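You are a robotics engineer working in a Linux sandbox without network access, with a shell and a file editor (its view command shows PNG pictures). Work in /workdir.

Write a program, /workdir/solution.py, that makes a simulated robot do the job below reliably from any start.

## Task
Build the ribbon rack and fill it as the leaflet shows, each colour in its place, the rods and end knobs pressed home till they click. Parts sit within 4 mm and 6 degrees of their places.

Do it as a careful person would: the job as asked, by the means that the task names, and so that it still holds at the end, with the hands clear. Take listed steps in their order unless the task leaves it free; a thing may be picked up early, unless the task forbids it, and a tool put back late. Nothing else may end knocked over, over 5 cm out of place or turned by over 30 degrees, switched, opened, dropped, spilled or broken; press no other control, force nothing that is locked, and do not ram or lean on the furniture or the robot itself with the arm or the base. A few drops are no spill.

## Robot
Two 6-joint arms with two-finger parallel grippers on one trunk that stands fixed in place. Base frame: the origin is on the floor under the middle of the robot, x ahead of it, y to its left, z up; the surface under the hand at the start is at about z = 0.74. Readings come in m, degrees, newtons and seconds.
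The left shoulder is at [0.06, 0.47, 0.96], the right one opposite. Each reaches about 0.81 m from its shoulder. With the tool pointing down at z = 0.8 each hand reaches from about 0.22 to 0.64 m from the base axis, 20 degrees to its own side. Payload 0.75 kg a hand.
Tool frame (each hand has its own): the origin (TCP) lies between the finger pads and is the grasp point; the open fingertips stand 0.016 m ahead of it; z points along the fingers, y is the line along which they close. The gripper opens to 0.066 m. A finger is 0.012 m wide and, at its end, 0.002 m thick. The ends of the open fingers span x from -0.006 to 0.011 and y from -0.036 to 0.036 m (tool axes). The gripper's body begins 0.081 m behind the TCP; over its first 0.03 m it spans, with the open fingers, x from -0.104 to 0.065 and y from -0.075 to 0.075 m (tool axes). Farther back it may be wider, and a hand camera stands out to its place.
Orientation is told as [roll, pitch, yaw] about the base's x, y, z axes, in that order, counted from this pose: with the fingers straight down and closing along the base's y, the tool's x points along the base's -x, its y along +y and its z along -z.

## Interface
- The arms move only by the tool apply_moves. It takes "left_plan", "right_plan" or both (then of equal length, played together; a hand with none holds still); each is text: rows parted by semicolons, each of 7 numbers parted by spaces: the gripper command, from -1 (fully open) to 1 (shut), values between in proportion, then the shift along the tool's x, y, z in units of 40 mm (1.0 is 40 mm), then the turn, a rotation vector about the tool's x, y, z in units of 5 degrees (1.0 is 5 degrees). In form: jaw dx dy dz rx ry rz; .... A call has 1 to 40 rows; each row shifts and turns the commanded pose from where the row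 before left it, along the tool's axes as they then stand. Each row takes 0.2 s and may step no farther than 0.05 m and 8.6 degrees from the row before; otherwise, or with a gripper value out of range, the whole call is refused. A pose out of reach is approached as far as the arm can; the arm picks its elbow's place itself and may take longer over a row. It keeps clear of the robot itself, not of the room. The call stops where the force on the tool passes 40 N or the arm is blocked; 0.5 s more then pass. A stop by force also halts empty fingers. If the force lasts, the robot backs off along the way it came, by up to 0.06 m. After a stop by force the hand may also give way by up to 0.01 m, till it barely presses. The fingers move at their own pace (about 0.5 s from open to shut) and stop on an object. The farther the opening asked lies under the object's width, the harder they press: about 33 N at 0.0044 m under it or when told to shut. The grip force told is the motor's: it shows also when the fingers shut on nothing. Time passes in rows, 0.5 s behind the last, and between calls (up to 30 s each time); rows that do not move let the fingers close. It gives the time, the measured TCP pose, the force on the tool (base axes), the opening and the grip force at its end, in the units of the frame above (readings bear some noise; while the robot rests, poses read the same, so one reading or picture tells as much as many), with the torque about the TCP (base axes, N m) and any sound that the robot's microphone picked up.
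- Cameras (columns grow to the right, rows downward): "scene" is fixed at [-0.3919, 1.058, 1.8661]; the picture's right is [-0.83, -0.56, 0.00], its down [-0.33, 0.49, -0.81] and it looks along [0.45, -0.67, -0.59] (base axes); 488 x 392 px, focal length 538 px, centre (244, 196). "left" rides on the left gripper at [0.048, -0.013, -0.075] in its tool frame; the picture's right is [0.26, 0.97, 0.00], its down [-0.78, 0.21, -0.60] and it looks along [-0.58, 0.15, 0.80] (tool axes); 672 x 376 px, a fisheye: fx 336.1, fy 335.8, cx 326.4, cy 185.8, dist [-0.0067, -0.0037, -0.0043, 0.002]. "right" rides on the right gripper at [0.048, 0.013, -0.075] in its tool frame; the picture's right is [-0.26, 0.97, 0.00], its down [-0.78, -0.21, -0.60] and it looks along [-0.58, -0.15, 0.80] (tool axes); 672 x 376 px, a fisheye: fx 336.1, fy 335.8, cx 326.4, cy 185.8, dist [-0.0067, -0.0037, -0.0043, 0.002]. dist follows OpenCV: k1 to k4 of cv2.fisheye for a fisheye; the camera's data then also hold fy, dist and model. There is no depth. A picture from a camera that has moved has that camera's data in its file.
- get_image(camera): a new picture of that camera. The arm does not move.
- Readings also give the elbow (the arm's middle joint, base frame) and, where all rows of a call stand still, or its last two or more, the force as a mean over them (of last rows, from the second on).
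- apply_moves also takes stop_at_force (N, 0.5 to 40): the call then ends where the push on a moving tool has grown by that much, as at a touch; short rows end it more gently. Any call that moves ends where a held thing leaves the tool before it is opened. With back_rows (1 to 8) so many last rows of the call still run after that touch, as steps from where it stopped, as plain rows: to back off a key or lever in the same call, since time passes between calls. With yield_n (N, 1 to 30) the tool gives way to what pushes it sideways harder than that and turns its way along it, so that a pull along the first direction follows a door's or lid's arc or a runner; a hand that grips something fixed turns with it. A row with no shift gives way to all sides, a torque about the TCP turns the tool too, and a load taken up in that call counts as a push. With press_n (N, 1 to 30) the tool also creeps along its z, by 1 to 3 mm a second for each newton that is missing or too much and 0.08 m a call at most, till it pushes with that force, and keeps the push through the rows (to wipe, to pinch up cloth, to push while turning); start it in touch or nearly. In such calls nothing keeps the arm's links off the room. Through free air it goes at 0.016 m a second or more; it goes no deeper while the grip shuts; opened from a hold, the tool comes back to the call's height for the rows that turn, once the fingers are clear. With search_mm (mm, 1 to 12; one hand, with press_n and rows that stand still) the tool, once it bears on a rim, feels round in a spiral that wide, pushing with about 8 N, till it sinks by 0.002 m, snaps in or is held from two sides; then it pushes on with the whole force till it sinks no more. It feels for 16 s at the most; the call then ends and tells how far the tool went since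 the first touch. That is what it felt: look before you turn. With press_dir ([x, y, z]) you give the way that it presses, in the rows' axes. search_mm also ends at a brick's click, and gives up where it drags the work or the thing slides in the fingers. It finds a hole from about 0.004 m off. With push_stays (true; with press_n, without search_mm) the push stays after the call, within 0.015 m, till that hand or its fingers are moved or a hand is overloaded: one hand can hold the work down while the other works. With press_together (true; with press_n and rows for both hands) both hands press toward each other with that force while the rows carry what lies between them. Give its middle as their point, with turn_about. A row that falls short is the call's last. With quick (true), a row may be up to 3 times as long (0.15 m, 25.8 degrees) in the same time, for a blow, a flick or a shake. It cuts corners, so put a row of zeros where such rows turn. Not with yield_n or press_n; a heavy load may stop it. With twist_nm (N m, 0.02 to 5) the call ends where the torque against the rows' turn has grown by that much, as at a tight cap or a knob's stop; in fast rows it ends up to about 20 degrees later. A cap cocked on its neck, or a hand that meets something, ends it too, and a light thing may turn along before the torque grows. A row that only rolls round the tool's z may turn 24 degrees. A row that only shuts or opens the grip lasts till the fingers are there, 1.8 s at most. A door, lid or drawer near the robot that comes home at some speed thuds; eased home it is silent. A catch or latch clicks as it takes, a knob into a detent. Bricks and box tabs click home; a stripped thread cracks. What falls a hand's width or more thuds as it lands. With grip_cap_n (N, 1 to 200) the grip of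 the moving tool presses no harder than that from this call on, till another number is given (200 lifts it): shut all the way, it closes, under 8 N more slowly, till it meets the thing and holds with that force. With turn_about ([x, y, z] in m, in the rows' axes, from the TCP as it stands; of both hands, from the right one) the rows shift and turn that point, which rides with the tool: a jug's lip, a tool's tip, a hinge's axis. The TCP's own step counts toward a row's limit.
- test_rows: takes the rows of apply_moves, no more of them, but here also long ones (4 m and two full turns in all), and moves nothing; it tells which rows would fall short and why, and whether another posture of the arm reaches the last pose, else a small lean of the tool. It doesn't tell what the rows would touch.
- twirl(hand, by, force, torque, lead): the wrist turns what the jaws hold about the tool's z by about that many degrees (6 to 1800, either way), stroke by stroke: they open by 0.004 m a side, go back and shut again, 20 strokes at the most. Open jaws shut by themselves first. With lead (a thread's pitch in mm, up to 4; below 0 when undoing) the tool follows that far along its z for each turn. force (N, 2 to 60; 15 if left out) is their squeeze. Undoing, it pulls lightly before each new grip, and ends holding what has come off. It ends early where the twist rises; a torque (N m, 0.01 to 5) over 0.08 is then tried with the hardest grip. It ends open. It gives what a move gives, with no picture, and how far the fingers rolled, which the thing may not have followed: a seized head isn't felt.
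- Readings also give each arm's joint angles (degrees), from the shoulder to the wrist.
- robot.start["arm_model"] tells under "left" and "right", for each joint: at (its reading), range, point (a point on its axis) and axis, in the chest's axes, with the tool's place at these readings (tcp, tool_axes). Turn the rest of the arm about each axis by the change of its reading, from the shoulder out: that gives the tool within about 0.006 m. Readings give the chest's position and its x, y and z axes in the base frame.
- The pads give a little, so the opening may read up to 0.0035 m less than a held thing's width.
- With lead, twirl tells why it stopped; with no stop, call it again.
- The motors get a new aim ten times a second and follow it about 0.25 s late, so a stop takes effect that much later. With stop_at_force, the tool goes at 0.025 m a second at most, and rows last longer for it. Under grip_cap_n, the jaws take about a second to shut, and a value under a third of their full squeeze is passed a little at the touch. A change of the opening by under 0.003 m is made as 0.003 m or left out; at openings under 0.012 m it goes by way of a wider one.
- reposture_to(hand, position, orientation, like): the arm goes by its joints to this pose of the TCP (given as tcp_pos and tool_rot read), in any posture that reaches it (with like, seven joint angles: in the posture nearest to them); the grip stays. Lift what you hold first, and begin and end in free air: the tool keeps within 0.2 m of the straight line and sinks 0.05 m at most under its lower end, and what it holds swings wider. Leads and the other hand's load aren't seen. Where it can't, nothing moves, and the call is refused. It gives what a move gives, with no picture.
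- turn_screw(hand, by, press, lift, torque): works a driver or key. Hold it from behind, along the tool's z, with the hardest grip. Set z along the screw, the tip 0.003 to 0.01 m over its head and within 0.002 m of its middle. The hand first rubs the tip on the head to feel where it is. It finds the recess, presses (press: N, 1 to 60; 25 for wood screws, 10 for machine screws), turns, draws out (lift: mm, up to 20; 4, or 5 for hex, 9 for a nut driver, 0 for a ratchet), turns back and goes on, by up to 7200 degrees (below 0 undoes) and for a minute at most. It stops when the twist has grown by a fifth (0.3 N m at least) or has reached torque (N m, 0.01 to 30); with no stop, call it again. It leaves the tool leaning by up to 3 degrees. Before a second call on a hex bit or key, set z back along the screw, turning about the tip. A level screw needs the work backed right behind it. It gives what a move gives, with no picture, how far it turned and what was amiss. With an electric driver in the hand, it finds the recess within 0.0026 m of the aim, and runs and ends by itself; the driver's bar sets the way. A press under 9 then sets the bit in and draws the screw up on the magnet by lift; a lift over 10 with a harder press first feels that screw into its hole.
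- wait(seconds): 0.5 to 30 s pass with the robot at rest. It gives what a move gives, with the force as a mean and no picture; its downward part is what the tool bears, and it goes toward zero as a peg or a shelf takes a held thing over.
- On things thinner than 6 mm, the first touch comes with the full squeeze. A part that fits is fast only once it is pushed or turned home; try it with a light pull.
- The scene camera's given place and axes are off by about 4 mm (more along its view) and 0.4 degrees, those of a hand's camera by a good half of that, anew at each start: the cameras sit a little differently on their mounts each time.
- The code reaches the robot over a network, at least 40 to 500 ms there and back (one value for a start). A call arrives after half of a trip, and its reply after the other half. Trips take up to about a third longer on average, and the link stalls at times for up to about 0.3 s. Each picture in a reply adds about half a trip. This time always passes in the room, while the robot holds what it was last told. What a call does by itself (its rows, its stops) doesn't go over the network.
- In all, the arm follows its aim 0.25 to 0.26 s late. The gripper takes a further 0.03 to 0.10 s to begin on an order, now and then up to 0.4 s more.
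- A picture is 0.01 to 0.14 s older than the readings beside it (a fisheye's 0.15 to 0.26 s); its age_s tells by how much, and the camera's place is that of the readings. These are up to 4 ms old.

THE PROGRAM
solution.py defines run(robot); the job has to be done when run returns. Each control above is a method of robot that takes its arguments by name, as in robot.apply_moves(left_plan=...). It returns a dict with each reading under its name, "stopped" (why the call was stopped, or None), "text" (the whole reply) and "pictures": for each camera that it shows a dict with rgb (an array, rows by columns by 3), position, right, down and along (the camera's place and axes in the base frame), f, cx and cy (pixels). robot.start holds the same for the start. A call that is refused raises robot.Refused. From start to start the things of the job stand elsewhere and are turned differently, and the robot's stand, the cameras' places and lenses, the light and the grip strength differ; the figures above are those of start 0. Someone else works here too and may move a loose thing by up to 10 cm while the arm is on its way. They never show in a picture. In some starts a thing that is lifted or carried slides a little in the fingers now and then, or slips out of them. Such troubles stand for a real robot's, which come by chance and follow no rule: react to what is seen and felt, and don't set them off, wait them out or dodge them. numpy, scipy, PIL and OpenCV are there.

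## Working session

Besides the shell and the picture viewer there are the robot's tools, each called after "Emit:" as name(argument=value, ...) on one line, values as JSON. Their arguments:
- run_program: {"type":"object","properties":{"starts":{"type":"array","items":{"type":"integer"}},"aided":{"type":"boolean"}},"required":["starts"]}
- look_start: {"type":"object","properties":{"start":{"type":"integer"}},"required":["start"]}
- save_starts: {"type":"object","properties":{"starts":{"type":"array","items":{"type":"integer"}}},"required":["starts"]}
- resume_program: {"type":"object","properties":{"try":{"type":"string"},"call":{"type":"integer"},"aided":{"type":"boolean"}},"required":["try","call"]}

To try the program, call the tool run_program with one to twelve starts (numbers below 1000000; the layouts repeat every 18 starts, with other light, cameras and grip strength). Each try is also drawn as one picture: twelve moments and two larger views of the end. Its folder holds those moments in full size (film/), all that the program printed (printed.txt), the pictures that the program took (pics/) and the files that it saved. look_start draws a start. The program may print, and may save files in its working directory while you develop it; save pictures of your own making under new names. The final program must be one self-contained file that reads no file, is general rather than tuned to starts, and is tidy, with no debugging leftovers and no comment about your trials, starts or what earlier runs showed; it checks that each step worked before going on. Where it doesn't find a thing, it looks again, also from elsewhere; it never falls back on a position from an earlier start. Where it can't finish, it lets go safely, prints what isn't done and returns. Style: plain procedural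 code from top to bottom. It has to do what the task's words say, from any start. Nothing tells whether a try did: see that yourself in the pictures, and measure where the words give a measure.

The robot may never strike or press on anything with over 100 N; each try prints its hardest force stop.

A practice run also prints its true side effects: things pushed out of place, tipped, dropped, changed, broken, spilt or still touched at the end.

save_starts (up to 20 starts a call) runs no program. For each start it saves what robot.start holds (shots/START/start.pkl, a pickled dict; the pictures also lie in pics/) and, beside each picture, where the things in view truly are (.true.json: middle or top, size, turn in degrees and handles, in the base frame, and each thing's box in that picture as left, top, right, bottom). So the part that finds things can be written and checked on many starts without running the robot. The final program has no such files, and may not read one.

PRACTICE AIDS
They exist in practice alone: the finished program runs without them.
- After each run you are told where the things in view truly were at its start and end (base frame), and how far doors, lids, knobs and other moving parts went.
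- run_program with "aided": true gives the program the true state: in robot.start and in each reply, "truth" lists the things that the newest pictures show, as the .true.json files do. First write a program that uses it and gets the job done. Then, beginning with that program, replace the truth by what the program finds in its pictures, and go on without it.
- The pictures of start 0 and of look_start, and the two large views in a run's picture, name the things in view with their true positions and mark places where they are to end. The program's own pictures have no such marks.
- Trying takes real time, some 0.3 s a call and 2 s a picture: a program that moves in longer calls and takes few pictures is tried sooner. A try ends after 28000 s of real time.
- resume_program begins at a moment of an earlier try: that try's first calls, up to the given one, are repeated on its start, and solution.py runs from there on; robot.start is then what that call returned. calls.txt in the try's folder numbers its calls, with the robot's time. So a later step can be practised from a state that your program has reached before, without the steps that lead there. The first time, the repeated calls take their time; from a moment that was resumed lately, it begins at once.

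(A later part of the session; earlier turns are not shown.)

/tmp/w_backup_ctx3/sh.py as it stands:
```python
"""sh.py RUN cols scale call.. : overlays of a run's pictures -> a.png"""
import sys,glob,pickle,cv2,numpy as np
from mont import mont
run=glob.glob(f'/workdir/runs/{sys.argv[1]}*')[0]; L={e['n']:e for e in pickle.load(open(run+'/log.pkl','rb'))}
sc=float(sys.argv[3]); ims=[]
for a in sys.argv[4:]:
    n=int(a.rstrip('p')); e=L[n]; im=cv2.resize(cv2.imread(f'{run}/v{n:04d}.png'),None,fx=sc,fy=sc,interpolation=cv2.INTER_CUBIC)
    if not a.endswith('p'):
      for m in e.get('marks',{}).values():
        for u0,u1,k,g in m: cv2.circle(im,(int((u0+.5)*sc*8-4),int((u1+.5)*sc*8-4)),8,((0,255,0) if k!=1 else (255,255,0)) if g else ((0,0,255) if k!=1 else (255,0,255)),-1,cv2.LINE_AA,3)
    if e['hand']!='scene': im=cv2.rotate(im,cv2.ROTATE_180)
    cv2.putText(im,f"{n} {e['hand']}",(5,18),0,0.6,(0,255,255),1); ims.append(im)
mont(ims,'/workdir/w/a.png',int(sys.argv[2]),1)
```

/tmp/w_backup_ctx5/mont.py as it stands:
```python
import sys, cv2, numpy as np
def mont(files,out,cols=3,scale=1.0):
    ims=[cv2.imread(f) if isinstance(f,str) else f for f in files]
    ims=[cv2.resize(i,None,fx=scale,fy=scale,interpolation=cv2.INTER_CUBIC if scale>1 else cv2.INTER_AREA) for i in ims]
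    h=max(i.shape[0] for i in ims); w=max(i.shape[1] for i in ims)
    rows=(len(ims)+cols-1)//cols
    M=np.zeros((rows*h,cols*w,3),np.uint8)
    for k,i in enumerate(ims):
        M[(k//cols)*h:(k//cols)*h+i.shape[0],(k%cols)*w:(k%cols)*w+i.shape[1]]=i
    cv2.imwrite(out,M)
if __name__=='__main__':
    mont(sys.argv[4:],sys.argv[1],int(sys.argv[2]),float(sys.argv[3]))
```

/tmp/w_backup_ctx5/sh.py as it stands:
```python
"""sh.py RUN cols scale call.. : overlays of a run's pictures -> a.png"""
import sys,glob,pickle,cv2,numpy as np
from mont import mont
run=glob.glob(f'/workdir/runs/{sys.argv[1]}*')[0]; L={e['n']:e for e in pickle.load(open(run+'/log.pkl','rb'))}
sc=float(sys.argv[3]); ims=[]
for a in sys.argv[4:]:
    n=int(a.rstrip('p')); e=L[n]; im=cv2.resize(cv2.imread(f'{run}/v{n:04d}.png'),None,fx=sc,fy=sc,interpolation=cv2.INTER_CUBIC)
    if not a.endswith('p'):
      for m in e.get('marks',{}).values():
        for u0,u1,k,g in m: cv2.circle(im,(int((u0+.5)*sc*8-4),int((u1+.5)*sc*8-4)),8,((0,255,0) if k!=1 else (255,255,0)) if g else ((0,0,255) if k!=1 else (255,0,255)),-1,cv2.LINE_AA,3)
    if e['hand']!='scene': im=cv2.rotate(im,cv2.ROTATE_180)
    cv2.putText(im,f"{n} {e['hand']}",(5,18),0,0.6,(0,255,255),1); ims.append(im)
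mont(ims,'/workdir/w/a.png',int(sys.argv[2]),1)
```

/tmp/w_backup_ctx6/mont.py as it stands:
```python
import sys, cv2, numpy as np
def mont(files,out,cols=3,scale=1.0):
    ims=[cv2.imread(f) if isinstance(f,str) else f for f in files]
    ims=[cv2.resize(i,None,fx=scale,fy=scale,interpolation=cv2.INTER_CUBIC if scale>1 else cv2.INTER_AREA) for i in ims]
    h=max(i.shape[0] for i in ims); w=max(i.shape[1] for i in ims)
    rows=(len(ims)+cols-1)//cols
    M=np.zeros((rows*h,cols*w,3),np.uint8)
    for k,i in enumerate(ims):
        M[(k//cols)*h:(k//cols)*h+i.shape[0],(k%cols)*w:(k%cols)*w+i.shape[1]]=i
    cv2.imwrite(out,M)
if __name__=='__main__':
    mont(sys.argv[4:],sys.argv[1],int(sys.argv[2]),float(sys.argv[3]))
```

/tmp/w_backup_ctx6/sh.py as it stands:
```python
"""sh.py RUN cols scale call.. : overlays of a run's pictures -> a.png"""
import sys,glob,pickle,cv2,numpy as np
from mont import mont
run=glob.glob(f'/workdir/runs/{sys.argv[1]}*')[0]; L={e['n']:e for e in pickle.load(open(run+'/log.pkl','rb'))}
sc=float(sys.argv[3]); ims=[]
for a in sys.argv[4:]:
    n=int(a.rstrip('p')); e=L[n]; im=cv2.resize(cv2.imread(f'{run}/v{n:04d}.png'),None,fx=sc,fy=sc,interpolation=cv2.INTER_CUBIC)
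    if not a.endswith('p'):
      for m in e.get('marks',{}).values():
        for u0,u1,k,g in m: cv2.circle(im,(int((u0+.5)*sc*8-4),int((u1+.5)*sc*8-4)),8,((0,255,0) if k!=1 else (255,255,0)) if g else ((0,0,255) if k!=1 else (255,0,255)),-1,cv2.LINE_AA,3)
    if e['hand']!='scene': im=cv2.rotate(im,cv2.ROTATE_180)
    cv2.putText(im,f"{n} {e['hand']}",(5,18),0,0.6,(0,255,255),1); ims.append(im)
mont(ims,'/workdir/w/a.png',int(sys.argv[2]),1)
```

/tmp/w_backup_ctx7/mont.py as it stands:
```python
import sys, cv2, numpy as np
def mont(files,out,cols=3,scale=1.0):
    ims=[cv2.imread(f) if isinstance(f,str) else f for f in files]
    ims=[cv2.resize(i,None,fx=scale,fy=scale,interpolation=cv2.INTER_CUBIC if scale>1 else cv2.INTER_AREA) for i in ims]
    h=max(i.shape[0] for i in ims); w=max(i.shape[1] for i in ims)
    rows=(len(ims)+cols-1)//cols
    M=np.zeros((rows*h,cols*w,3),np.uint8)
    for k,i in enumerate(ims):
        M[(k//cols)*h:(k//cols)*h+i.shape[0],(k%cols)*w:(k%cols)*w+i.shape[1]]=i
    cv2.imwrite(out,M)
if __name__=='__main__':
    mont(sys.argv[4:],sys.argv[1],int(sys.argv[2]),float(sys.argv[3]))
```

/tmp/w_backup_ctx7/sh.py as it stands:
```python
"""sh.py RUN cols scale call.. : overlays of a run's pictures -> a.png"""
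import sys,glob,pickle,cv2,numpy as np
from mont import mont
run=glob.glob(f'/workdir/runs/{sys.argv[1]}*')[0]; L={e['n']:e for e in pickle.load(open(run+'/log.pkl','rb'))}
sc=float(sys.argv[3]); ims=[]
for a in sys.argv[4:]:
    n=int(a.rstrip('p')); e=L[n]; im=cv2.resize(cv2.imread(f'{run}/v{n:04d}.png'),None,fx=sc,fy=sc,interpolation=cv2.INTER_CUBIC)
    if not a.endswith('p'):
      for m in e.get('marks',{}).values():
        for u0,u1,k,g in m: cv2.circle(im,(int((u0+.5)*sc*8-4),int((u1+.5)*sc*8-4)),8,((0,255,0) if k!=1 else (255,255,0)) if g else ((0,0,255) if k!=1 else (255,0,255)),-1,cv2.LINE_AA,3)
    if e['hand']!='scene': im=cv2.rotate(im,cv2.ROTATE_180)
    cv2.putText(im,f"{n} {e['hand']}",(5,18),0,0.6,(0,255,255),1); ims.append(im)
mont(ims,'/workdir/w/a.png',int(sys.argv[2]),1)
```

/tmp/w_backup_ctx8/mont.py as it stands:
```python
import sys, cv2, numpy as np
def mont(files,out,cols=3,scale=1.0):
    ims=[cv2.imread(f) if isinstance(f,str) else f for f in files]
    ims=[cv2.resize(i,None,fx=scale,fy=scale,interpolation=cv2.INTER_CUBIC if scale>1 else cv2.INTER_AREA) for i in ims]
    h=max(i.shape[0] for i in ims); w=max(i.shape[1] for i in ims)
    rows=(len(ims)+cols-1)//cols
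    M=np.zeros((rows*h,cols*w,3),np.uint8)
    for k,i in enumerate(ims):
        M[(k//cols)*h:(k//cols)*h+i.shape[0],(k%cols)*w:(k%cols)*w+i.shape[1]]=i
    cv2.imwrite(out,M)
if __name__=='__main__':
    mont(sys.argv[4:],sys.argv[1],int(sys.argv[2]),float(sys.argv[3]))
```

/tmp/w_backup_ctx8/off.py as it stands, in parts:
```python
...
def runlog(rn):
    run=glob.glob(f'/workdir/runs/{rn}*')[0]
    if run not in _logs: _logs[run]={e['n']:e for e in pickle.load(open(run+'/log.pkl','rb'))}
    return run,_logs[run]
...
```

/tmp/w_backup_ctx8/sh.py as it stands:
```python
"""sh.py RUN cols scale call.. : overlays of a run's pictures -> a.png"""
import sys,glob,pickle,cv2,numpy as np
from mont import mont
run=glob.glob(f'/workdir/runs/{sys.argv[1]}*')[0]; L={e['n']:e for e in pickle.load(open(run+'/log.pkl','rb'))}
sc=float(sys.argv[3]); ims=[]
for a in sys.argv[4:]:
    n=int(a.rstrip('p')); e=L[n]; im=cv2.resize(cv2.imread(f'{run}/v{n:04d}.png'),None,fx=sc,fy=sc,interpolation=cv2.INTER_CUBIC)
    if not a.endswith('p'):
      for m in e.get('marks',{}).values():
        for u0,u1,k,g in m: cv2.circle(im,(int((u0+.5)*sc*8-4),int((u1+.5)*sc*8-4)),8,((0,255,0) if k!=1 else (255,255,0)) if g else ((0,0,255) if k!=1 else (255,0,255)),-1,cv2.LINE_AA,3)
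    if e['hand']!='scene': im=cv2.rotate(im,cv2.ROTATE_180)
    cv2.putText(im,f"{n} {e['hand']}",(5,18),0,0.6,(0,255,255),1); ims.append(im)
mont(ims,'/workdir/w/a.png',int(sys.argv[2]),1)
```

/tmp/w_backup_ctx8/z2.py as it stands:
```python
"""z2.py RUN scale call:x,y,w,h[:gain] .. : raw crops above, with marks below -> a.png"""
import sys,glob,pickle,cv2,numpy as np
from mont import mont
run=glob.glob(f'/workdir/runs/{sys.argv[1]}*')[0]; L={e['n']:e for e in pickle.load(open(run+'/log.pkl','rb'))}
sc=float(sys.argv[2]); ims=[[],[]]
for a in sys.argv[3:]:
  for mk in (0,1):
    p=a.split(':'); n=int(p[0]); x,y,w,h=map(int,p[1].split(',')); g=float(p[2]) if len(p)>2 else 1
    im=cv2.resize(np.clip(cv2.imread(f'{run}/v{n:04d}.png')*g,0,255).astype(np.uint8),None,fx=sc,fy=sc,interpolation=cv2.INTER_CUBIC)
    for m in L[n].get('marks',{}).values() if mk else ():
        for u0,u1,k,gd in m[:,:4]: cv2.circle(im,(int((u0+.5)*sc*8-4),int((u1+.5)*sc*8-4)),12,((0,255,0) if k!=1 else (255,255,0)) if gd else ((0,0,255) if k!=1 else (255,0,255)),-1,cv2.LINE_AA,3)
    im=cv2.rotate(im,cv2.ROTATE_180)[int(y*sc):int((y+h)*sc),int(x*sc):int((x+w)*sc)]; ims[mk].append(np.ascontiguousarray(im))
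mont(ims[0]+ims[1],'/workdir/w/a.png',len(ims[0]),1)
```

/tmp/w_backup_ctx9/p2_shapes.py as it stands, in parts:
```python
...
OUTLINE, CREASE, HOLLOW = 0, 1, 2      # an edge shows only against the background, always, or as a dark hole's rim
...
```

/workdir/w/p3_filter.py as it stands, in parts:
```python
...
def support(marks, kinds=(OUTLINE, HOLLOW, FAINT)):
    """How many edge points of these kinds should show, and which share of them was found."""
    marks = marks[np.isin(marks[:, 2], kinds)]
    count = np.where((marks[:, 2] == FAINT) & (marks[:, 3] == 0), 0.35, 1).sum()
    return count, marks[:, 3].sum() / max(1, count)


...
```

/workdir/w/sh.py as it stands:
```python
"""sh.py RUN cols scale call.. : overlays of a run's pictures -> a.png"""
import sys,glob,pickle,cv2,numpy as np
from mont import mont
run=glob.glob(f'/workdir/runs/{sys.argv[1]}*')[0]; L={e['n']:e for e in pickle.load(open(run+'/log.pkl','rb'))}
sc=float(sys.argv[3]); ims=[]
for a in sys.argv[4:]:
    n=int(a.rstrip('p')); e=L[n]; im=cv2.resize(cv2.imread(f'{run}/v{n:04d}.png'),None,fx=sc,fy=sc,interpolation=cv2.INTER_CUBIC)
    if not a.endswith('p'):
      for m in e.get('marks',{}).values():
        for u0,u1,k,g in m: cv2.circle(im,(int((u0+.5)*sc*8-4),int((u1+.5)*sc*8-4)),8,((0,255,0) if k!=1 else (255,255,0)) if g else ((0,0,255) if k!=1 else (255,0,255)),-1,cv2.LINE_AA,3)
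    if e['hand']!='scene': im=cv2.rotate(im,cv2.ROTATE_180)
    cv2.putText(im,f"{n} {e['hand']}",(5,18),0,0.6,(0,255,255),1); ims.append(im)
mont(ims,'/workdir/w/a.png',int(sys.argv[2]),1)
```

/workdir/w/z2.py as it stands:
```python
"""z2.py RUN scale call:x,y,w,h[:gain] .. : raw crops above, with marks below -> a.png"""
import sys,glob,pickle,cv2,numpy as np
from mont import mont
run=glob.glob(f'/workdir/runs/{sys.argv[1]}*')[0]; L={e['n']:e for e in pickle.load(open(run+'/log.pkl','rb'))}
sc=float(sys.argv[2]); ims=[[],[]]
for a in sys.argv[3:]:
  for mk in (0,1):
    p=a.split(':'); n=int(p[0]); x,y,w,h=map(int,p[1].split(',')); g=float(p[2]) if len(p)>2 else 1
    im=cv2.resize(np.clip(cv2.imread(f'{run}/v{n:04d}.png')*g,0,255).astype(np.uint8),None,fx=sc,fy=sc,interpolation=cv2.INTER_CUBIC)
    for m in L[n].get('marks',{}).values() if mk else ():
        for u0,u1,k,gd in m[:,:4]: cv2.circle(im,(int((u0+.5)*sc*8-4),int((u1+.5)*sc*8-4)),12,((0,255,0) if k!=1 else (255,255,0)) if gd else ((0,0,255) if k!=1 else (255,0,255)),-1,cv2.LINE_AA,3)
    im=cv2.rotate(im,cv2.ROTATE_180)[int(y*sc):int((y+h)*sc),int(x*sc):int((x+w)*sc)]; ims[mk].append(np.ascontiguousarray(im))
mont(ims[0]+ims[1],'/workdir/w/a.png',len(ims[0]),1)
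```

View /workdir/w/a.png

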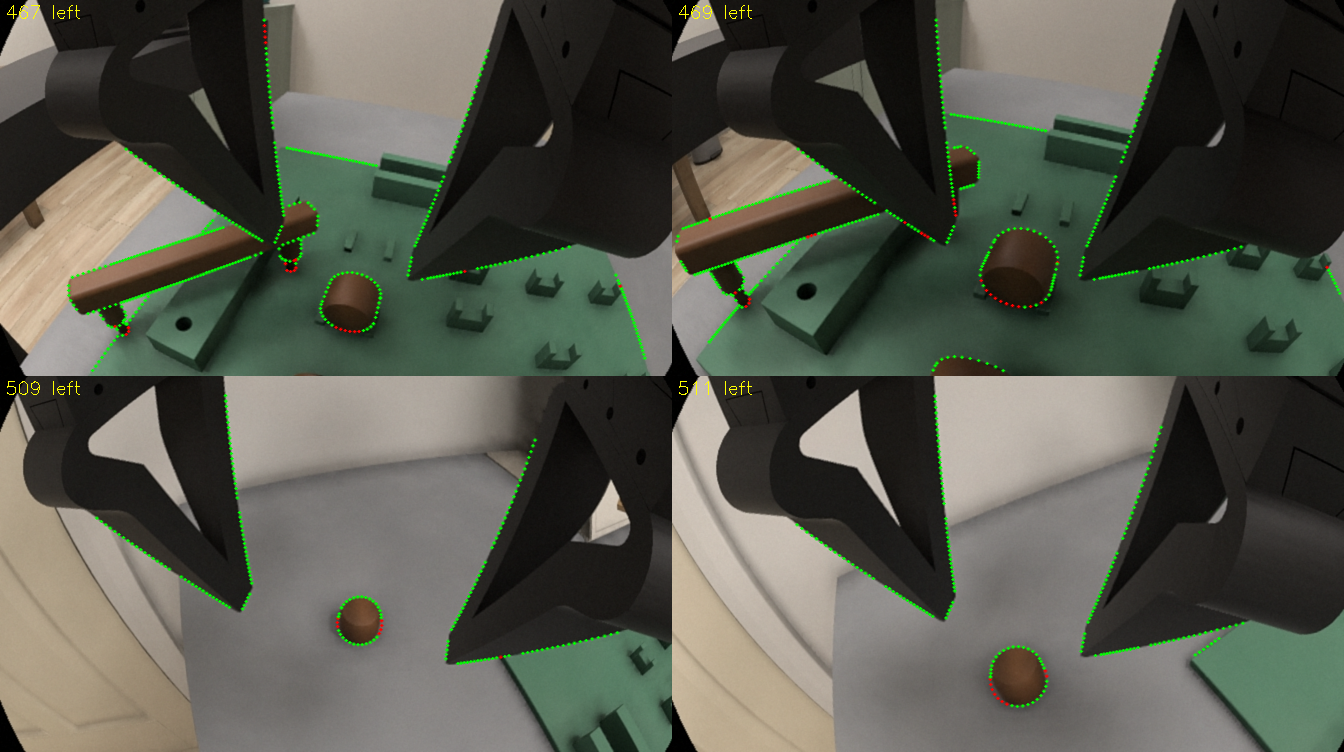

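```bash
cd /workdir; grep -nE "==|step|brace|lined|entered|wiggled|push|seated|placed|TROUBLE|STOP|heard|GIVEN" runs/028_start267/log.txt | sed -n '/done knob 1/,$p' | cut -c1-170 | head -24; awk '/done knob 1/{f=1} f' runs/028_start267/log.txt | head -45 | cut -c1-150
```

```text
658:== done knob 1 call 482
659:step left knob 2 merit 0.62 G [ -0.   4.  12. 107. 107. -34.] q [  32.   34.  109.   68.   27. -106.]
662:TROUBLE knob 2 the knob 2 is not where it was
677:step left knob 2 merit 0.46 G [ -0.   4.  12. 107. 107. -34.] q [ 49.  56.  62. -19.  90. 148.]
685:step right knob 2 merit 0.69 G [  10.  -10.    4.   59. -116. -102.] q [ 40.  21.  97.  86.  45. -56.]
689:TROUBLE knob 2 the knob 2 does not lie in the fingers as it did
702:step left knob 2 merit 1 G [ -0.   4.  12. 107. 107. -34.] q [62. 24. 66. -0. 82.  1.]
703:step right knob 2 merit 0.69 G [  10.  -10.    4.   59. -116. -102.] q [ 40.  21.  98.  87.  45. -57.]
714:== held knob 2 call 528
724:   lined up knob 2 [-0.6  0.   0.8] [ 0.   0.9  0.4  0.6 -0.2  0.1] hold [   1.9   -0.1   14.9   96.9 -105.3  -54.4]
728:   entered knob 2 4.5 -2.6 [  1.9 -11.6  -1.8   1.   -0.1   0.2]
732:   wiggled knob 2 [-1.6  0.   2.1] [  0.9 -11.8  -1.4   0.3  -0.1  -0. ]
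740:   lined up knob 2 [-0.6  0.   0.8] [ 0.8 -0.4  1.   0.2 -0.3  0.3] hold [   1.9    0.    14.9   96.4 -106.5  -53.5]
744:   entered knob 2 4.5 -2.9 [  2.  -11.9  -2.    1.2  -0.2  -0.2]
748:   wiggled knob 2 [-1.6  0.   2.1] [  1.4 -12.1  -1.2  -0.2  -0.2   0.4]
756:   lined up knob 2 [-1.8  0.   0.8] [ 0.9  0.2  0.9  0.6 -0.3  0.1] hold [   1.9    0.1   14.9   96.  -107.9  -52.7]
760:   entered knob 2 4.5 -2.8 [  0.3 -11.8  -3.    1.4  -0.1  -0.3]
764:   wiggled knob 2 [-1.6  0.   2.1] [  0.4 -11.9  -2.5  -0.1   0.1   0.5]
772:   lined up knob 2 [-0.6  0.  -0.4] [ 1.6 -0.6 -0.   0.8 -0.4 -0.2] hold [   2.1    0.1   14.6   96.4 -109.9  -51. ]
776:   entered knob 2 4.5 -3.1 [  1.9 -12.1  -4.1   1.9  -0.4  -0.2]
780:   wiggled knob 2 [-1.6  0.   2.1] [ -0.7 -12.1  -0.9   0.8   0.1   0. ]
788:   lined up knob 2 [-0.6  0.   2. ] [-0.3  1.1  1.2  0.8 -0.3 -0. ] hold [   2.1    0.1   14.5   98.  -112.5  -49.1]
792:   entered knob 2 4.5 -3.4 [  0.5 -12.4  -1.    1.4  -0.3   0.1]
796:   wiggled knob 2 [-1.5  0.   2.1] [  0.1 -12.2   0.   -0.2  -0.1   0.3]
== done knob 1 call 482
step left knob 2 merit 0.62 G [ -0.   4.  12. 107. 107. -34.] q [  32.   34.  109.   68.   27. -106.]
  #483 l t907 n7 at [409. 182. 823.] err [ 0.5  1.  -2.2  0.1  0.1 -0.1] F [3.3, -2.1, -2.6] gap 43.0 g 0.1
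  #484 l see mat:80/1.00 base:47/0.81 bar:54/0.41 up:86/1.00 knob2:53/0.04 knob3:42/0.93
TROUBLE knob 2 the knob 2 is not where it was
  #485 l t913 n10 at [ 300.  359. 1031.] err [-0.4 -0.5  1.4  0.3 -0.2  0. ] F [3.3, -2.6, 0.9] gap 43.0 g 0.0
  #486 r t918 n14 at [ 300. -363. 1031.] err [ 0.2 -2.9  0.7 -0.  -0.3 -0.1] F [1.9, -0.5, -2.3] gap 0.0 g 25.1
  #487 r t920 n4 at [ 268. -236. 1011.] err [-1.4 -3.5 -0.9  0.   0.  -0.1] F [-2.1, -3.9, -1.6] gap 65.8 g 0.0
  #488 r see mat:20/0.95 tray:110/1.00 base:103/0.56 up:39/0.97 rod2:4/0.74 rod3:5/0.60 knob1:23/1.00 knob2:9/0.00 s1:18/1.00 s2:10/1.00 s3:18/0.83 s4
  #489 r t922 n2 at [ 265. -185.  970.] err [-0.5 -0.  -0.6 -0.2 -0.   0.2] F [-2.9, -3.5, -1.7] gap 65.8 g 0.0
  #490 r see mat:9/1.00 tray:105/1.00 base:105/0.93 up:51/0.98 rod2:6/0.83 rod3:10/0.52 knob1:25/0.96 s1:17/1.00 s2:15/1.00 s3:19/0.89 s4:19/0.95 s5:1
  #491 l t925 n5 at [331. 217. 938.] err [-1.4 -1.3  0.7 -0.1 -0.   0.1] F [-3.5, 3.4, 0.0] gap 66.0 g 0.0
  #492 l see mat:99/0.98 base:38/1.00 bar:39/0.20 up:38/1.00 knob2:32/0.00 knob3:28/1.00
  #492 l see try knob 2 5 [412. 171. 759.   0.   0. 120.] mat:100/0.98 base:38/1.00 bar:39/0.18 up:38/1.00 knob2:25/0.56 knob3:28/1.00
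  #493 l t929 n6 at [304. 147. 938.] err [ 0.9  0.9  0.5  0.  -0.1 -0.2] F [-2.7, 4.1, -1.0] gap 66.0 g 0.0
  #494 l see mat:103/0.98 base:40/0.93 bar:62/0.05 up:26/1.00 knob3:24/0.88 s2:2/0.50 s4:5/0.60 s5:6/1.00 s6:11/1.00 s11:5/1.00
  #494 l see try knob 2 5 [ 412.  171.  759.    0.   -5. -175.] mat:103/0.99 base:40/0.93 bar:60/0.07 up:26/1.00 knob2:24/1.00 knob3:24/0.88 s2:2/0.50
  #495 l t934 n10 at [392. 224. 855.] err [-0.5 -0.   0.1 -0.  -0.   0.1] F [0.3, -0.1, 1.9] gap 66.0 g 0.0
  #496 l see mat:149/1.00 base:47/0.96 bar:13/0.63 up:21/0.95 knob2:36/0.78 knob3:36/0.92
step left knob 2 merit 0.46 G [ -0.   4.  12. 107. 107. -34.] q [ 49.  56.  62. -19.  90. 148.]
  #497 l t945 n23 at [414. 131. 826.] err [-0.4 -0.5 -0.2  0.2  0.1 -0.1] F [-6.7, 8.0, 1.3] gap 43.0 g 0.0
  #498 l see mat:90/0.99 bar:54/0.22 knob2:56/0.75
  #499 l t948 n3 at [412. 153. 792.] err [-2.  -0.9 -0.2  0.1 -0.1 -0.1] F [-0.8, -0.2, -2.0] gap 43.0 g 0.0
  #500 l see f1:77/0.79 mat:75/1.00 bar:31/0.32 knob2:58/0.62
  #501 l t950 n3 at [410. 167. 771.] err [-2.1 -0.5 -0.9  0.1  0.2  0.1] F [5.8, -7.5, -3.5] gap 43.0 g 0.1
  #502 l t952 n0 at [411. 167. 771.] err  F [5.4, -6.2, 0.6] gap 25.0 g 33.1
  #503 l t954 n4 at [412. 167. 811.] err [ 0.3 -0.2 -0.9  0.4  0.1 -0. ] F [-0.4, 0.7, -2.6] gap 25.0 g 33.0
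step right knob 2 merit 0.69 G [  10.  -10.    4.   59. -116. -102.] q [ 40.  21.  97.  86.  45. -56.]
  #504 r t958 n10 at [ 391.  -73. 1020.] err [-0.3  0.7 -1.6 -0.  -0.1  0.1] F [-3.9, -2.9, 0.1] gap 42.7 g 0.2
  #505 l t966 n33 at [ 387.    5. 1002.] err [-0.6 -0.5  1.4  0.  -0.  -0. ] F [5.6, -6.0, 0.0] gap 25.0 g 33.2
  #506 l see tray:60/1.00 base:37/0.95 up:46/0.96 knob1:6/0.17 knob2:40/0.57 s1:22/1.00 s2:20/0.95 s3:16/0.94 s4:22/1.00 s5:21/0.86 s6:11/1.00 s7:18/1
TROUBLE knob 2 the knob 2 does not lie in the fingers as it did
  #507 l t974 n15 at [ 299.  359. 1032.] err [-0.8 -0.7  1.5  0.  -0.1 -0. ] F [3.2, -2.2, 0.4] gap 25.0 g 33.4
  #508 r t978 n10 at [ 300. -359. 1029.] err [ 0.4  1.  -0.7  0.   0.1 -0. ] F [3.9, 2.0, 0.7] gap 42.7 g 0.0
  #509 r t980 n4 at [ 270. -233. 1011.] err [ 0.4 -0.8 -1.3  0.1 -0.  -0.2] F [-2.5, -3.2, -1.2] gap 65.8 g 0.1
  #510 r see mat:20/1.00 tray:109/1.00 base:102/0.63 up:38/0.96 rod2:4/0.74 rod3:5/1.00 knob1:24/0.96 s1:10/1.00 s2:10/1.00 s3:18/0.89 s4:18/0.94 s5:1
  #511 r t982 n2 at [ 266. -186.  972.] err [ 0.4 -1.5  0.7 -0.1  0.   0.1] F [-1.5, -3.9, -0.7] gap 65.8 g 0.1
  #512 r see mat:9/1.00 tray:105/1.00 base:106/0.89 up:51/1.00 rod2:6/0.83 rod3:10/0.52 knob1:25/1.00 s1:8/1.00 s2:14/1.00 s3:19/0.89 s4:19/0.95 s5:19
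  #513 r t984 n2 at [ 288. -210.  972.] err [-0.1  0.3  0.9  0.  -0.2  0.1] F [3.1, 3.6, 1.3] gap 65.8 g 0.0
  #514 r see try base 1 [ 375. -112.  768.    0.   -0.   -3.] mat:18/1.00 tray:80/1.00 base:101/0.64 up:57/0.96 rod2:5/0.74 rod3:9/0.67 knob1:29/1.00 
  #515 r t988 n4 at [ 337. -239.  970.] err [-0.7 -0.4 -0.6  0.1  0.1  0.1] F [-4.6, -2.7, -1.3] gap 65.8 g 0.2
  #516 r see try base 1 [ 375. -112.  768.    0.   -0.   -3.] mat:25/1.00 tray:48/1.00 base:104/0.96 bar:6/0.33 up:70/1.00 rod2:10/1.00 rod3:7/1.00 kn
  #517 l t992 n9 at [ 298.   27. 1012.] err [-0.4 -1.6  0.4  0.   0.   0.1] F [-4.3, 7.0, -3.7] gap 25.0 g 33.3
  #518 l see try base 1 [ 375. -112.  768.    0.   -0.   -3.] mat:76/0.99 tray:38/1.00 base:114/0.93 bar:28/0.04 up:34/1.00 knob3:16/1.00 s1:14/1.00 s
step left knob 2 merit 1 G [ -0.   4.  12. 107. 107. -34.] q [62. 24. 66. -0. 82.  1.]
```

```bash
cd /workdir/w; python3 sh.py 028_start267 3 0.8 484 492 494 496 498 500 506 528 531 2>&1 | tail -1; python3 - <<'E'
from off import *
run,L=runlog('028_start267'); print([n for n in range(517,540) if L[n]['name']=='get_image'])
for n in (484,494,496,498,500,506):
    m=L[n]['marks'].get('knob 2')
    if m is not None:
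        print(n, support(m), support(m,[HOLLOW]), (m[:,:2].mean(0)).round())
E
```

```text
[518, 521, 522, 524, 531, 533, 534, 536, 537, 539]
484 (np.float64(53.4), np.float64(0.03745318352059925)) (np.float64(14.0), np.float64(0.07142857142857142)) [325.  70.]
494 (np.float64(24.0), np.float64(1.0)) (np.float64(0.0), np.float64(0.0)) [333. 127.]
496 (np.float64(36.0), np.float64(0.7777777777777778)) (np.float64(0.0), np.float64(0.0)) [306. 128.]
498 (np.float64(56.0), np.float64(0.75)) (np.float64(14.0), np.float64(0.0)) [324.  68.]
500 (np.float64(58.0), np.float64(0.6206896551724138)) (np.float64(16.0), np.float64(0.0)) [324.  99.]
506 (np.float64(40.0), np.float64(0.575)) (np.float64(16.0), np.float64(0.0)) [331. 131.]
```

```bash
cd /workdir/w; python3 z2.py 028_start267 2.6 484:290,240,110,130:1.5 494:290,190,110,130:1.5 496:310,190,110,130:1.5 498:290,240,110,130:1.5 500:290,210,110,130:1.5
```

```text
(no output)
```

View /workdir/w/a.png

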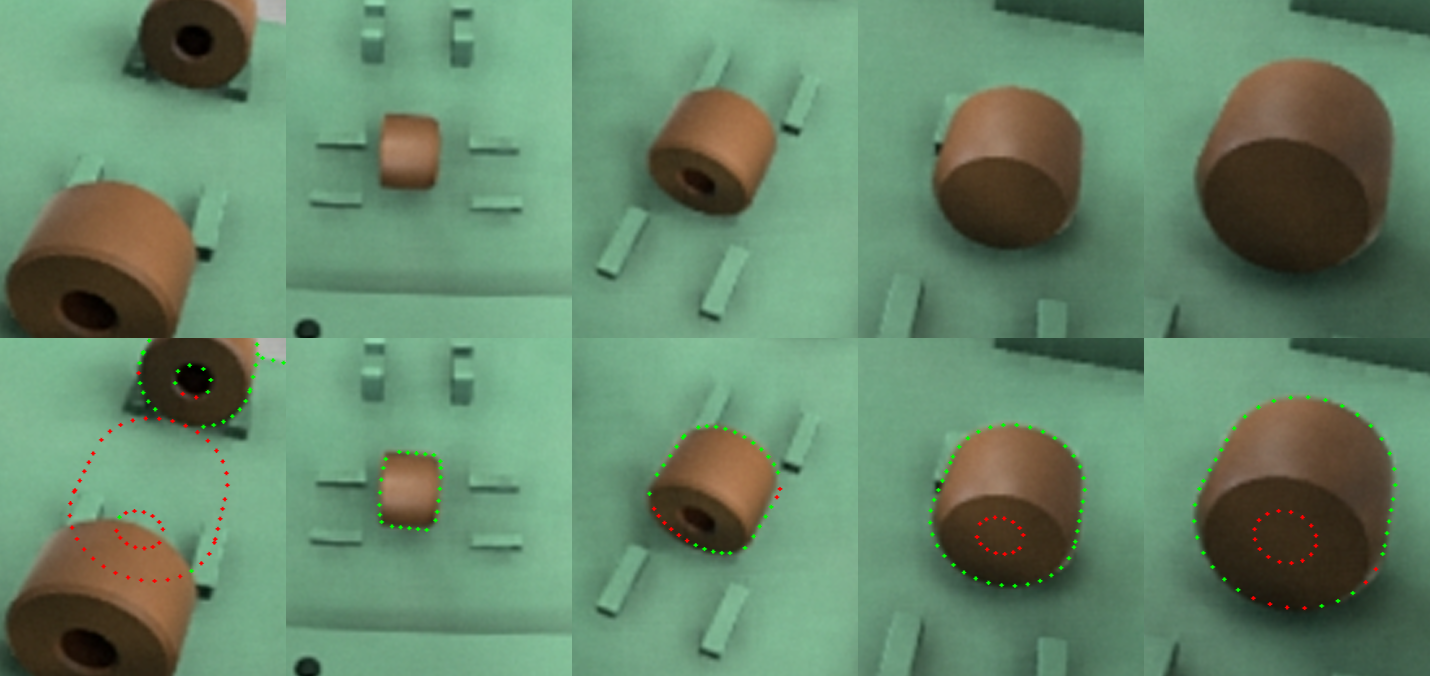

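```bash
cd /workdir; awk '/done knob 3/{f=1} f' runs/028_start260/log.txt | sed -E 's/ (s[0-9]+|rod[0-9]|knob[0-9]|up|tray):[0-9]+\/[0-9.]+//g' | head -62 | cut -c1-170; grep -n "see try bar" runs/028_start260/log.txt | head -3 | cut -c1-200
```

```text
== done knob 3 call 584
step left bar merit 0.51 G [  -0.  -60.    7. -119. -119.  -16.] q [  2.  20. 133.  40.  40.  13.]
  #585 l t1022 n21 at [339. 407. 829.] err [-1.2 -0.6 -1.8 -0.   0.1 -0.1] F [4.5, 0.6, -1.8] gap 31.1 g 0.1
  #586 l see mat:66/0.95 bar:71/0.59
TROUBLE bar the bar is not where it was
  #587 l t1026 n10 at [ 301.  360. 1031.] err [ 0.9  0.2  0.6  0.1 -0.1  0.1] F [1.1, -0.2, -2.2] gap 31.1 g 0.0
  #588 r t1031 n14 at [ 299. -360. 1029.] err [-1.   0.3 -0.6  0.2 -0.4  0.2] F [5.1, 2.0, 1.8] gap 0.0 g 25.0
  #589 r t1033 n5 at [ 312. -168. 1013.] err [-0.4 -0.4  1.3  0.   0.   0. ] F [-3.4, -4.0, -1.1] gap 65.8 g 0.1
  #590 r see mat:20/1.00 base:97/0.98
  #591 r t1035 n3 at [ 308. -120.  971.] err [ 0.4 -0.2 -0.1 -0.2  0.1  0.2] F [-3.3, -5.1, -0.7] gap 65.8 g 0.0
  #592 r see mat:16/1.00 base:99/0.87
  #593 l t1038 n3 at [244. 371. 972.] err [ 0.2 -0.3  0.2  0.1 -0.1  0.1] F [0.9, 0.4, 1.3] gap 66.1 g 0.1
  #594 l see mat:114/1.00 base:9/1.00 bar:85/0.75
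  #595 l t1040 n5 at [262. 381. 926.] err [-0.  -0.6 -0.8  0.3 -0.1 -0. ] F [0.1, 0.2, 2.5] gap 66.1 g 0.0
  #596 l see mat:96/1.00 base:59/0.88 bar:88/0.81
step left bar merit 0.63 G [  -0.  -62.    6. -110. -110.  -30.] q [ -8.  26. 131.  46.  52.   4.]
  #597 l t1046 n16 at [334. 431. 820.] err [ 0.3 -0.3 -0.8  0.1 -0.2 -0.3] F [-3.6, -1.2, 2.2] gap 31.1 g 0.0
  #598 l see mat:59/1.00 bar:47/0.68
  #599 l t1048 n3 at [328. 405. 788.] err [-0.3 -0.4 -0.6 -0.2 -0.2 -0.1] F [1.7, 0.2, 1.2] gap 31.1 g 0.1
  #600 l see mat:63/0.98 bar:72/0.39
TROUBLE bar the bar is not where it was
  #601 l t1053 n12 at [ 298.  362. 1031.] err [-2.   2.3  1.1  0.1 -0.3  0.1] F [2.3, 0.5, -0.5] gap 31.1 g 0.0
  #602 r t1055 n7 at [ 300. -361. 1030.] err [ 0.3 -0.6 -0.2  0.1 -0.  -0.1] F [4.9, 2.3, 1.1] gap 65.8 g 0.3
  #603 r t1058 n5 at [ 311. -168. 1011.] err [-0.9 -0.5 -1.2 -0.1 -0.  -0. ] F [-3.7, -4.9, -1.7] gap 65.8 g 0.0
  #604 r see mat:20/1.00 base:95/0.99
  #605 r t1060 n2 at [ 307. -121.  970.] err [-0.2 -0.8 -0.7 -0.1 -0.1  0.2] F [-2.6, -4.6, -2.0] gap 65.8 g 0.1
  #606 r see mat:16/1.00 base:101/0.88
  #607 r t1062 n2 at [ 330. -146.  970.] err [-0.6 -0.5 -0.9  0.2  0.3 -0.1] F [4.7, 5.6, 0.2] gap 65.8 g 0.0
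  #608 r see try base 1 [415. -44. 768.   0.  -0.  -5.] mat:18/1.00 base:109/0.97
  #609 l t1065 n7 at [ 362.  106. 1008.] err [ 1.  -0.4 -3.4  0.3  0.  -0.1] F [-4.1, 5.4, -2.7] gap 66.1 g 0.0
  #610 l see try base 1 [415. -44. 768.   0.  -0.  -5.] mat:29/1.00 base:114/0.98
  #611 l t1069 n8 at [244. 373. 972.] err [ 0.8  1.3  0.8  0.3 -0.  -0.1] F [3.7, -2.2, 1.0] gap 66.1 g 0.1
  #612 l see mat:113/0.99 base:9/1.00 bar:83/0.72
  #613 l t1072 n5 at [263. 382. 926.] err [ 0.5 -0.1 -0.1  0.2 -0.1  0.2] F [0.2, 0.6, 2.2] gap 66.1 g 0.1
  #614 l see mat:97/1.00 base:59/0.90 bar:87/0.83
step left bar merit 0.63 G [  -0.  -62.    6. -110. -110.  -30.] q [ -8.  26. 131.  46.  52.   4.]
  #615 l t1077 n16 at [334. 431. 820.] err [-0.6 -0.7 -0.5  0.1  0.  -0.1] F [-2.6, -1.8, 2.1] gap 31.1 g 0.0
  #616 l see mat:56/0.98 bar:49/0.63
  #617 l t1080 n3 at [325. 406. 789.] err [-1.7 -1.   0.   0.1  0.2  0. ] F [1.1, 0.9, 2.3] gap 31.1 g 0.0
  #618 l see mat:63/1.00 bar:75/0.41
TROUBLE bar the bar is not where it was
  #619 l t1085 n12 at [ 301.  360. 1029.] err [ 0.6 -0.2 -0.7  0.  -0.1  0.3] F [0.9, 0.5, -3.2] gap 31.1 g 0.0
  #620 r t1087 n6 at [ 299. -359. 1030.] err [-0.6  0.7  0.5 -0.2  0.1  0.1] F [3.9, 2.0, 1.0] gap 65.8 g 0.0
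  #621 r t1089 n5 at [ 310. -167. 1011.] err [-2.   0.1 -0.8  0.3 -0.1  0. ] F [-3.9, -4.4, -2.2] gap 65.8 g 0.1
  #622 r see mat:20/1.00 base:96/0.99
  #623 r t1091 n3 at [ 307. -119.  971.] err [ 0.1  0.9 -0.   0.1  0.1  0.2] F [-3.2, -3.8, -0.5] gap 65.8 g 0.0
  #624 r see mat:17/1.00 base:97/0.88
  #625 r t1093 n2 at [ 330. -145.  972.] err [-0.3  0.   1.  -0.2 -0.1 -0.1] F [4.1, 5.7, 0.6] gap 65.8 g 0.1
  #626 r see try base 1 [415. -44. 768.   0.  -0.  -5.] mat:18/1.00 base:106/0.97
  #627 l t1097 n7 at [ 360.  108. 1013.] err [-1.5  1.2  1.2  0.   0.   0. ] F [-3.7, 5.1, -2.7] gap 66.1 g 0.1
  #628 l see try base 1 [415. -44. 768.   0.  -0.  -5.] mat:30/1.00 base:113/0.98
  #629 l t1100 n8 at [244. 375. 971.] err [ 0.7  2.3 -0.2  0.1  0.  -0.2] F [2.6, -3.2, 1.4] gap 66.1 g 0.1
  #630 l see mat:113/1.00 base:8/1.00 bar:82/0.77
  #631 l t1103 n5 at [264. 382. 927.] err [ 1.5 -0.4  0.3  0.  -0.1 -0. ] F [-0.3, -0.4, 1.7] gap 66.1 g 0.2
  #632 l see mat:97/1.00 base:59/0.90 bar:85/0.79
step left bar merit 0.63 G [  -0.  -62.    6. -110. -110.  -30.] q [ -8.  26. 131.  46.  52.   3.]
  #633 l t1109 n16 at [334. 431. 821.] err [-0.1 -0.5  0.5 -0.1 -0.1  0.1] F [-3.4, -0.6, 1.8] gap 31.1 g 0.1
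  #634 l see mat:78/0.99 bar:46/0.63
  #635 l t1112 n3 at [327. 407. 790.] err [-0.1 -0.5  1.   0.2  0.   0.3] F [1.0, 1.7, 1.8] gap 31.1 g 0.1
  #636 l see mat:82/0.82 bar:58/0.59
TROUBLE bar the bar is not where it was
  #637 l t1117 n12 at [ 300.  359. 1030.] err [-0.1 -0.9 -0.2  0.  -0.1  0.2] F [1.4, 0.4, -3.7] gap 31.1 g 0.0
27:  #19 l see try bar 6 [ 299.  337.  757. -112.   39.   97.] mat:84/0.77 base:54/0.96 bar:112/0.89 up:43/1.00 rod1:42/0.88 rod2:38/0.83 rod3:35/0.99 knob1:16/0.88 knob2:16/0.94 knob3:16/0.88
30:  #21 l see try bar 6 [292. 336. 774. -14.   5. 138.] mat:85/0.99 base:77/0.75 bar:80/0.74 up:23/1.00 rod1:29/0.76 rod2:32/0.88 rod3:45/0.90 knob1:23/0.83 knob2:30/0.73 knob3:26/0.77
```

```bash
cd /workdir/w; python3 sh.py 028_start260 2 1 586 596 598 600; sed -n '20,36p' ../runs/028_start260/log.txt | cut -c1-150
```

```text
  #13 r see mat:7/0.86 tray:42/1.00 base:182/1.00 knob1:13/0.94 knob2:18/1.00 knob3:22/1.00 s1:46/1.00 s2:35/0.94 s3:17/1.00 s5:43/1.00 s6:33/1.00 s7:
  #14 r t20 n5 at [ 371. -130.  971.] err [-1.1  1.2 -0.1  0.   0.3  0.1] F [6.0, 5.6, 1.3] gap 66.1 g 0.1
  #15 r see try base 4 [461. -34. 768.  -0.  -0.  17.] mat:25/1.00 tray:45/0.96 base:177/0.98 rod1:30/0.97 s5:30/1.00 s6:15/1.00 s7:5/1.00 s9:39/1.00 
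  #16 l t25 n11 at [355.  99. 940.] err [ 0.1 -0.3  0.6 -0.2  0.   0.2] F [-3.2, 3.7, -0.4] gap 66.1 g 0.1
  #17 l see try base 4 [462. -34. 768.  -0.  -0.  17.] mat:30/1.00 tray:25/1.00 base:201/0.89 rod1:51/0.94 s9:32/0.97 s10:19/0.79 s11:12/0.75 s12:4/0.
  #18 l t28 n7 at [273. 330. 971.] err [-1.  -0.9 -1.  -0.1 -0.  -0.2] F [3.5, -3.5, -0.1] gap 66.1 g 0.1
  #19 l see mat:84/0.77 base:54/0.96 up:43/1.00 rod1:42/0.88 rod2:38/0.83 rod3:35/0.99 knob1:16/0.88 knob2:16/0.94 knob3:16/0.88
  #19 l see try bar 6 [ 299.  337.  757. -112.   39.   97.] mat:84/0.77 base:54/0.96 bar:112/0.89 up:43/1.00 rod1:42/0.88 rod2:38/0.83 rod3:35/0.99 kn
  #20 l t32 n4 at [274. 377. 912.] err [-0.5 -0.6  1.3  0.2  0.1 -0.1] F [4.5, -3.1, -0.4] gap 66.1 g 0.0
  #21 l see mat:85/0.99 base:77/0.77 bar:115/0.65 up:23/1.00 rod1:29/0.72 rod2:32/0.84 rod3:45/0.86 knob1:23/0.78 knob2:30/0.77 knob3:26/0.77
  #21 l see try bar 6 [292. 336. 774. -14.   5. 138.] mat:85/0.99 base:77/0.75 bar:80/0.74 up:23/1.00 rod1:29/0.76 rod2:32/0.88 rod3:45/0.90 knob1:23/
== surveyed call 21
   slide left 6 of 6 [ 16.  97.   0.   0. 165.   0.]
  #22 r t38 n7 at [ 298. -359. 1031.] err [-1.7  1.   1.2  0.1 -0.1  0.1] F [4.1, 2.2, 1.6] gap 66.1 g 0.0
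  #23 l t42 n11 at [447.  63. 839.] err [-3.8  0.5 -1.1  0.2  0.2 -0.3] F [-4.0, 7.7, 0.8] gap 33.0 g 0.0
  #24 l see mat:12/1.00 base:138/0.97 up:15/0.87 rod3:25/0.88 knob1:17/1.00 knob2:21/1.00 knob3:38/1.00
  #25 l t44 n3 at [443.  59. 795.] err [-0.5 -0.  -0.4  0.4  0.2  0.1] F [1.5, -1.3, 0.7] gap 33.0 g 0.0
```

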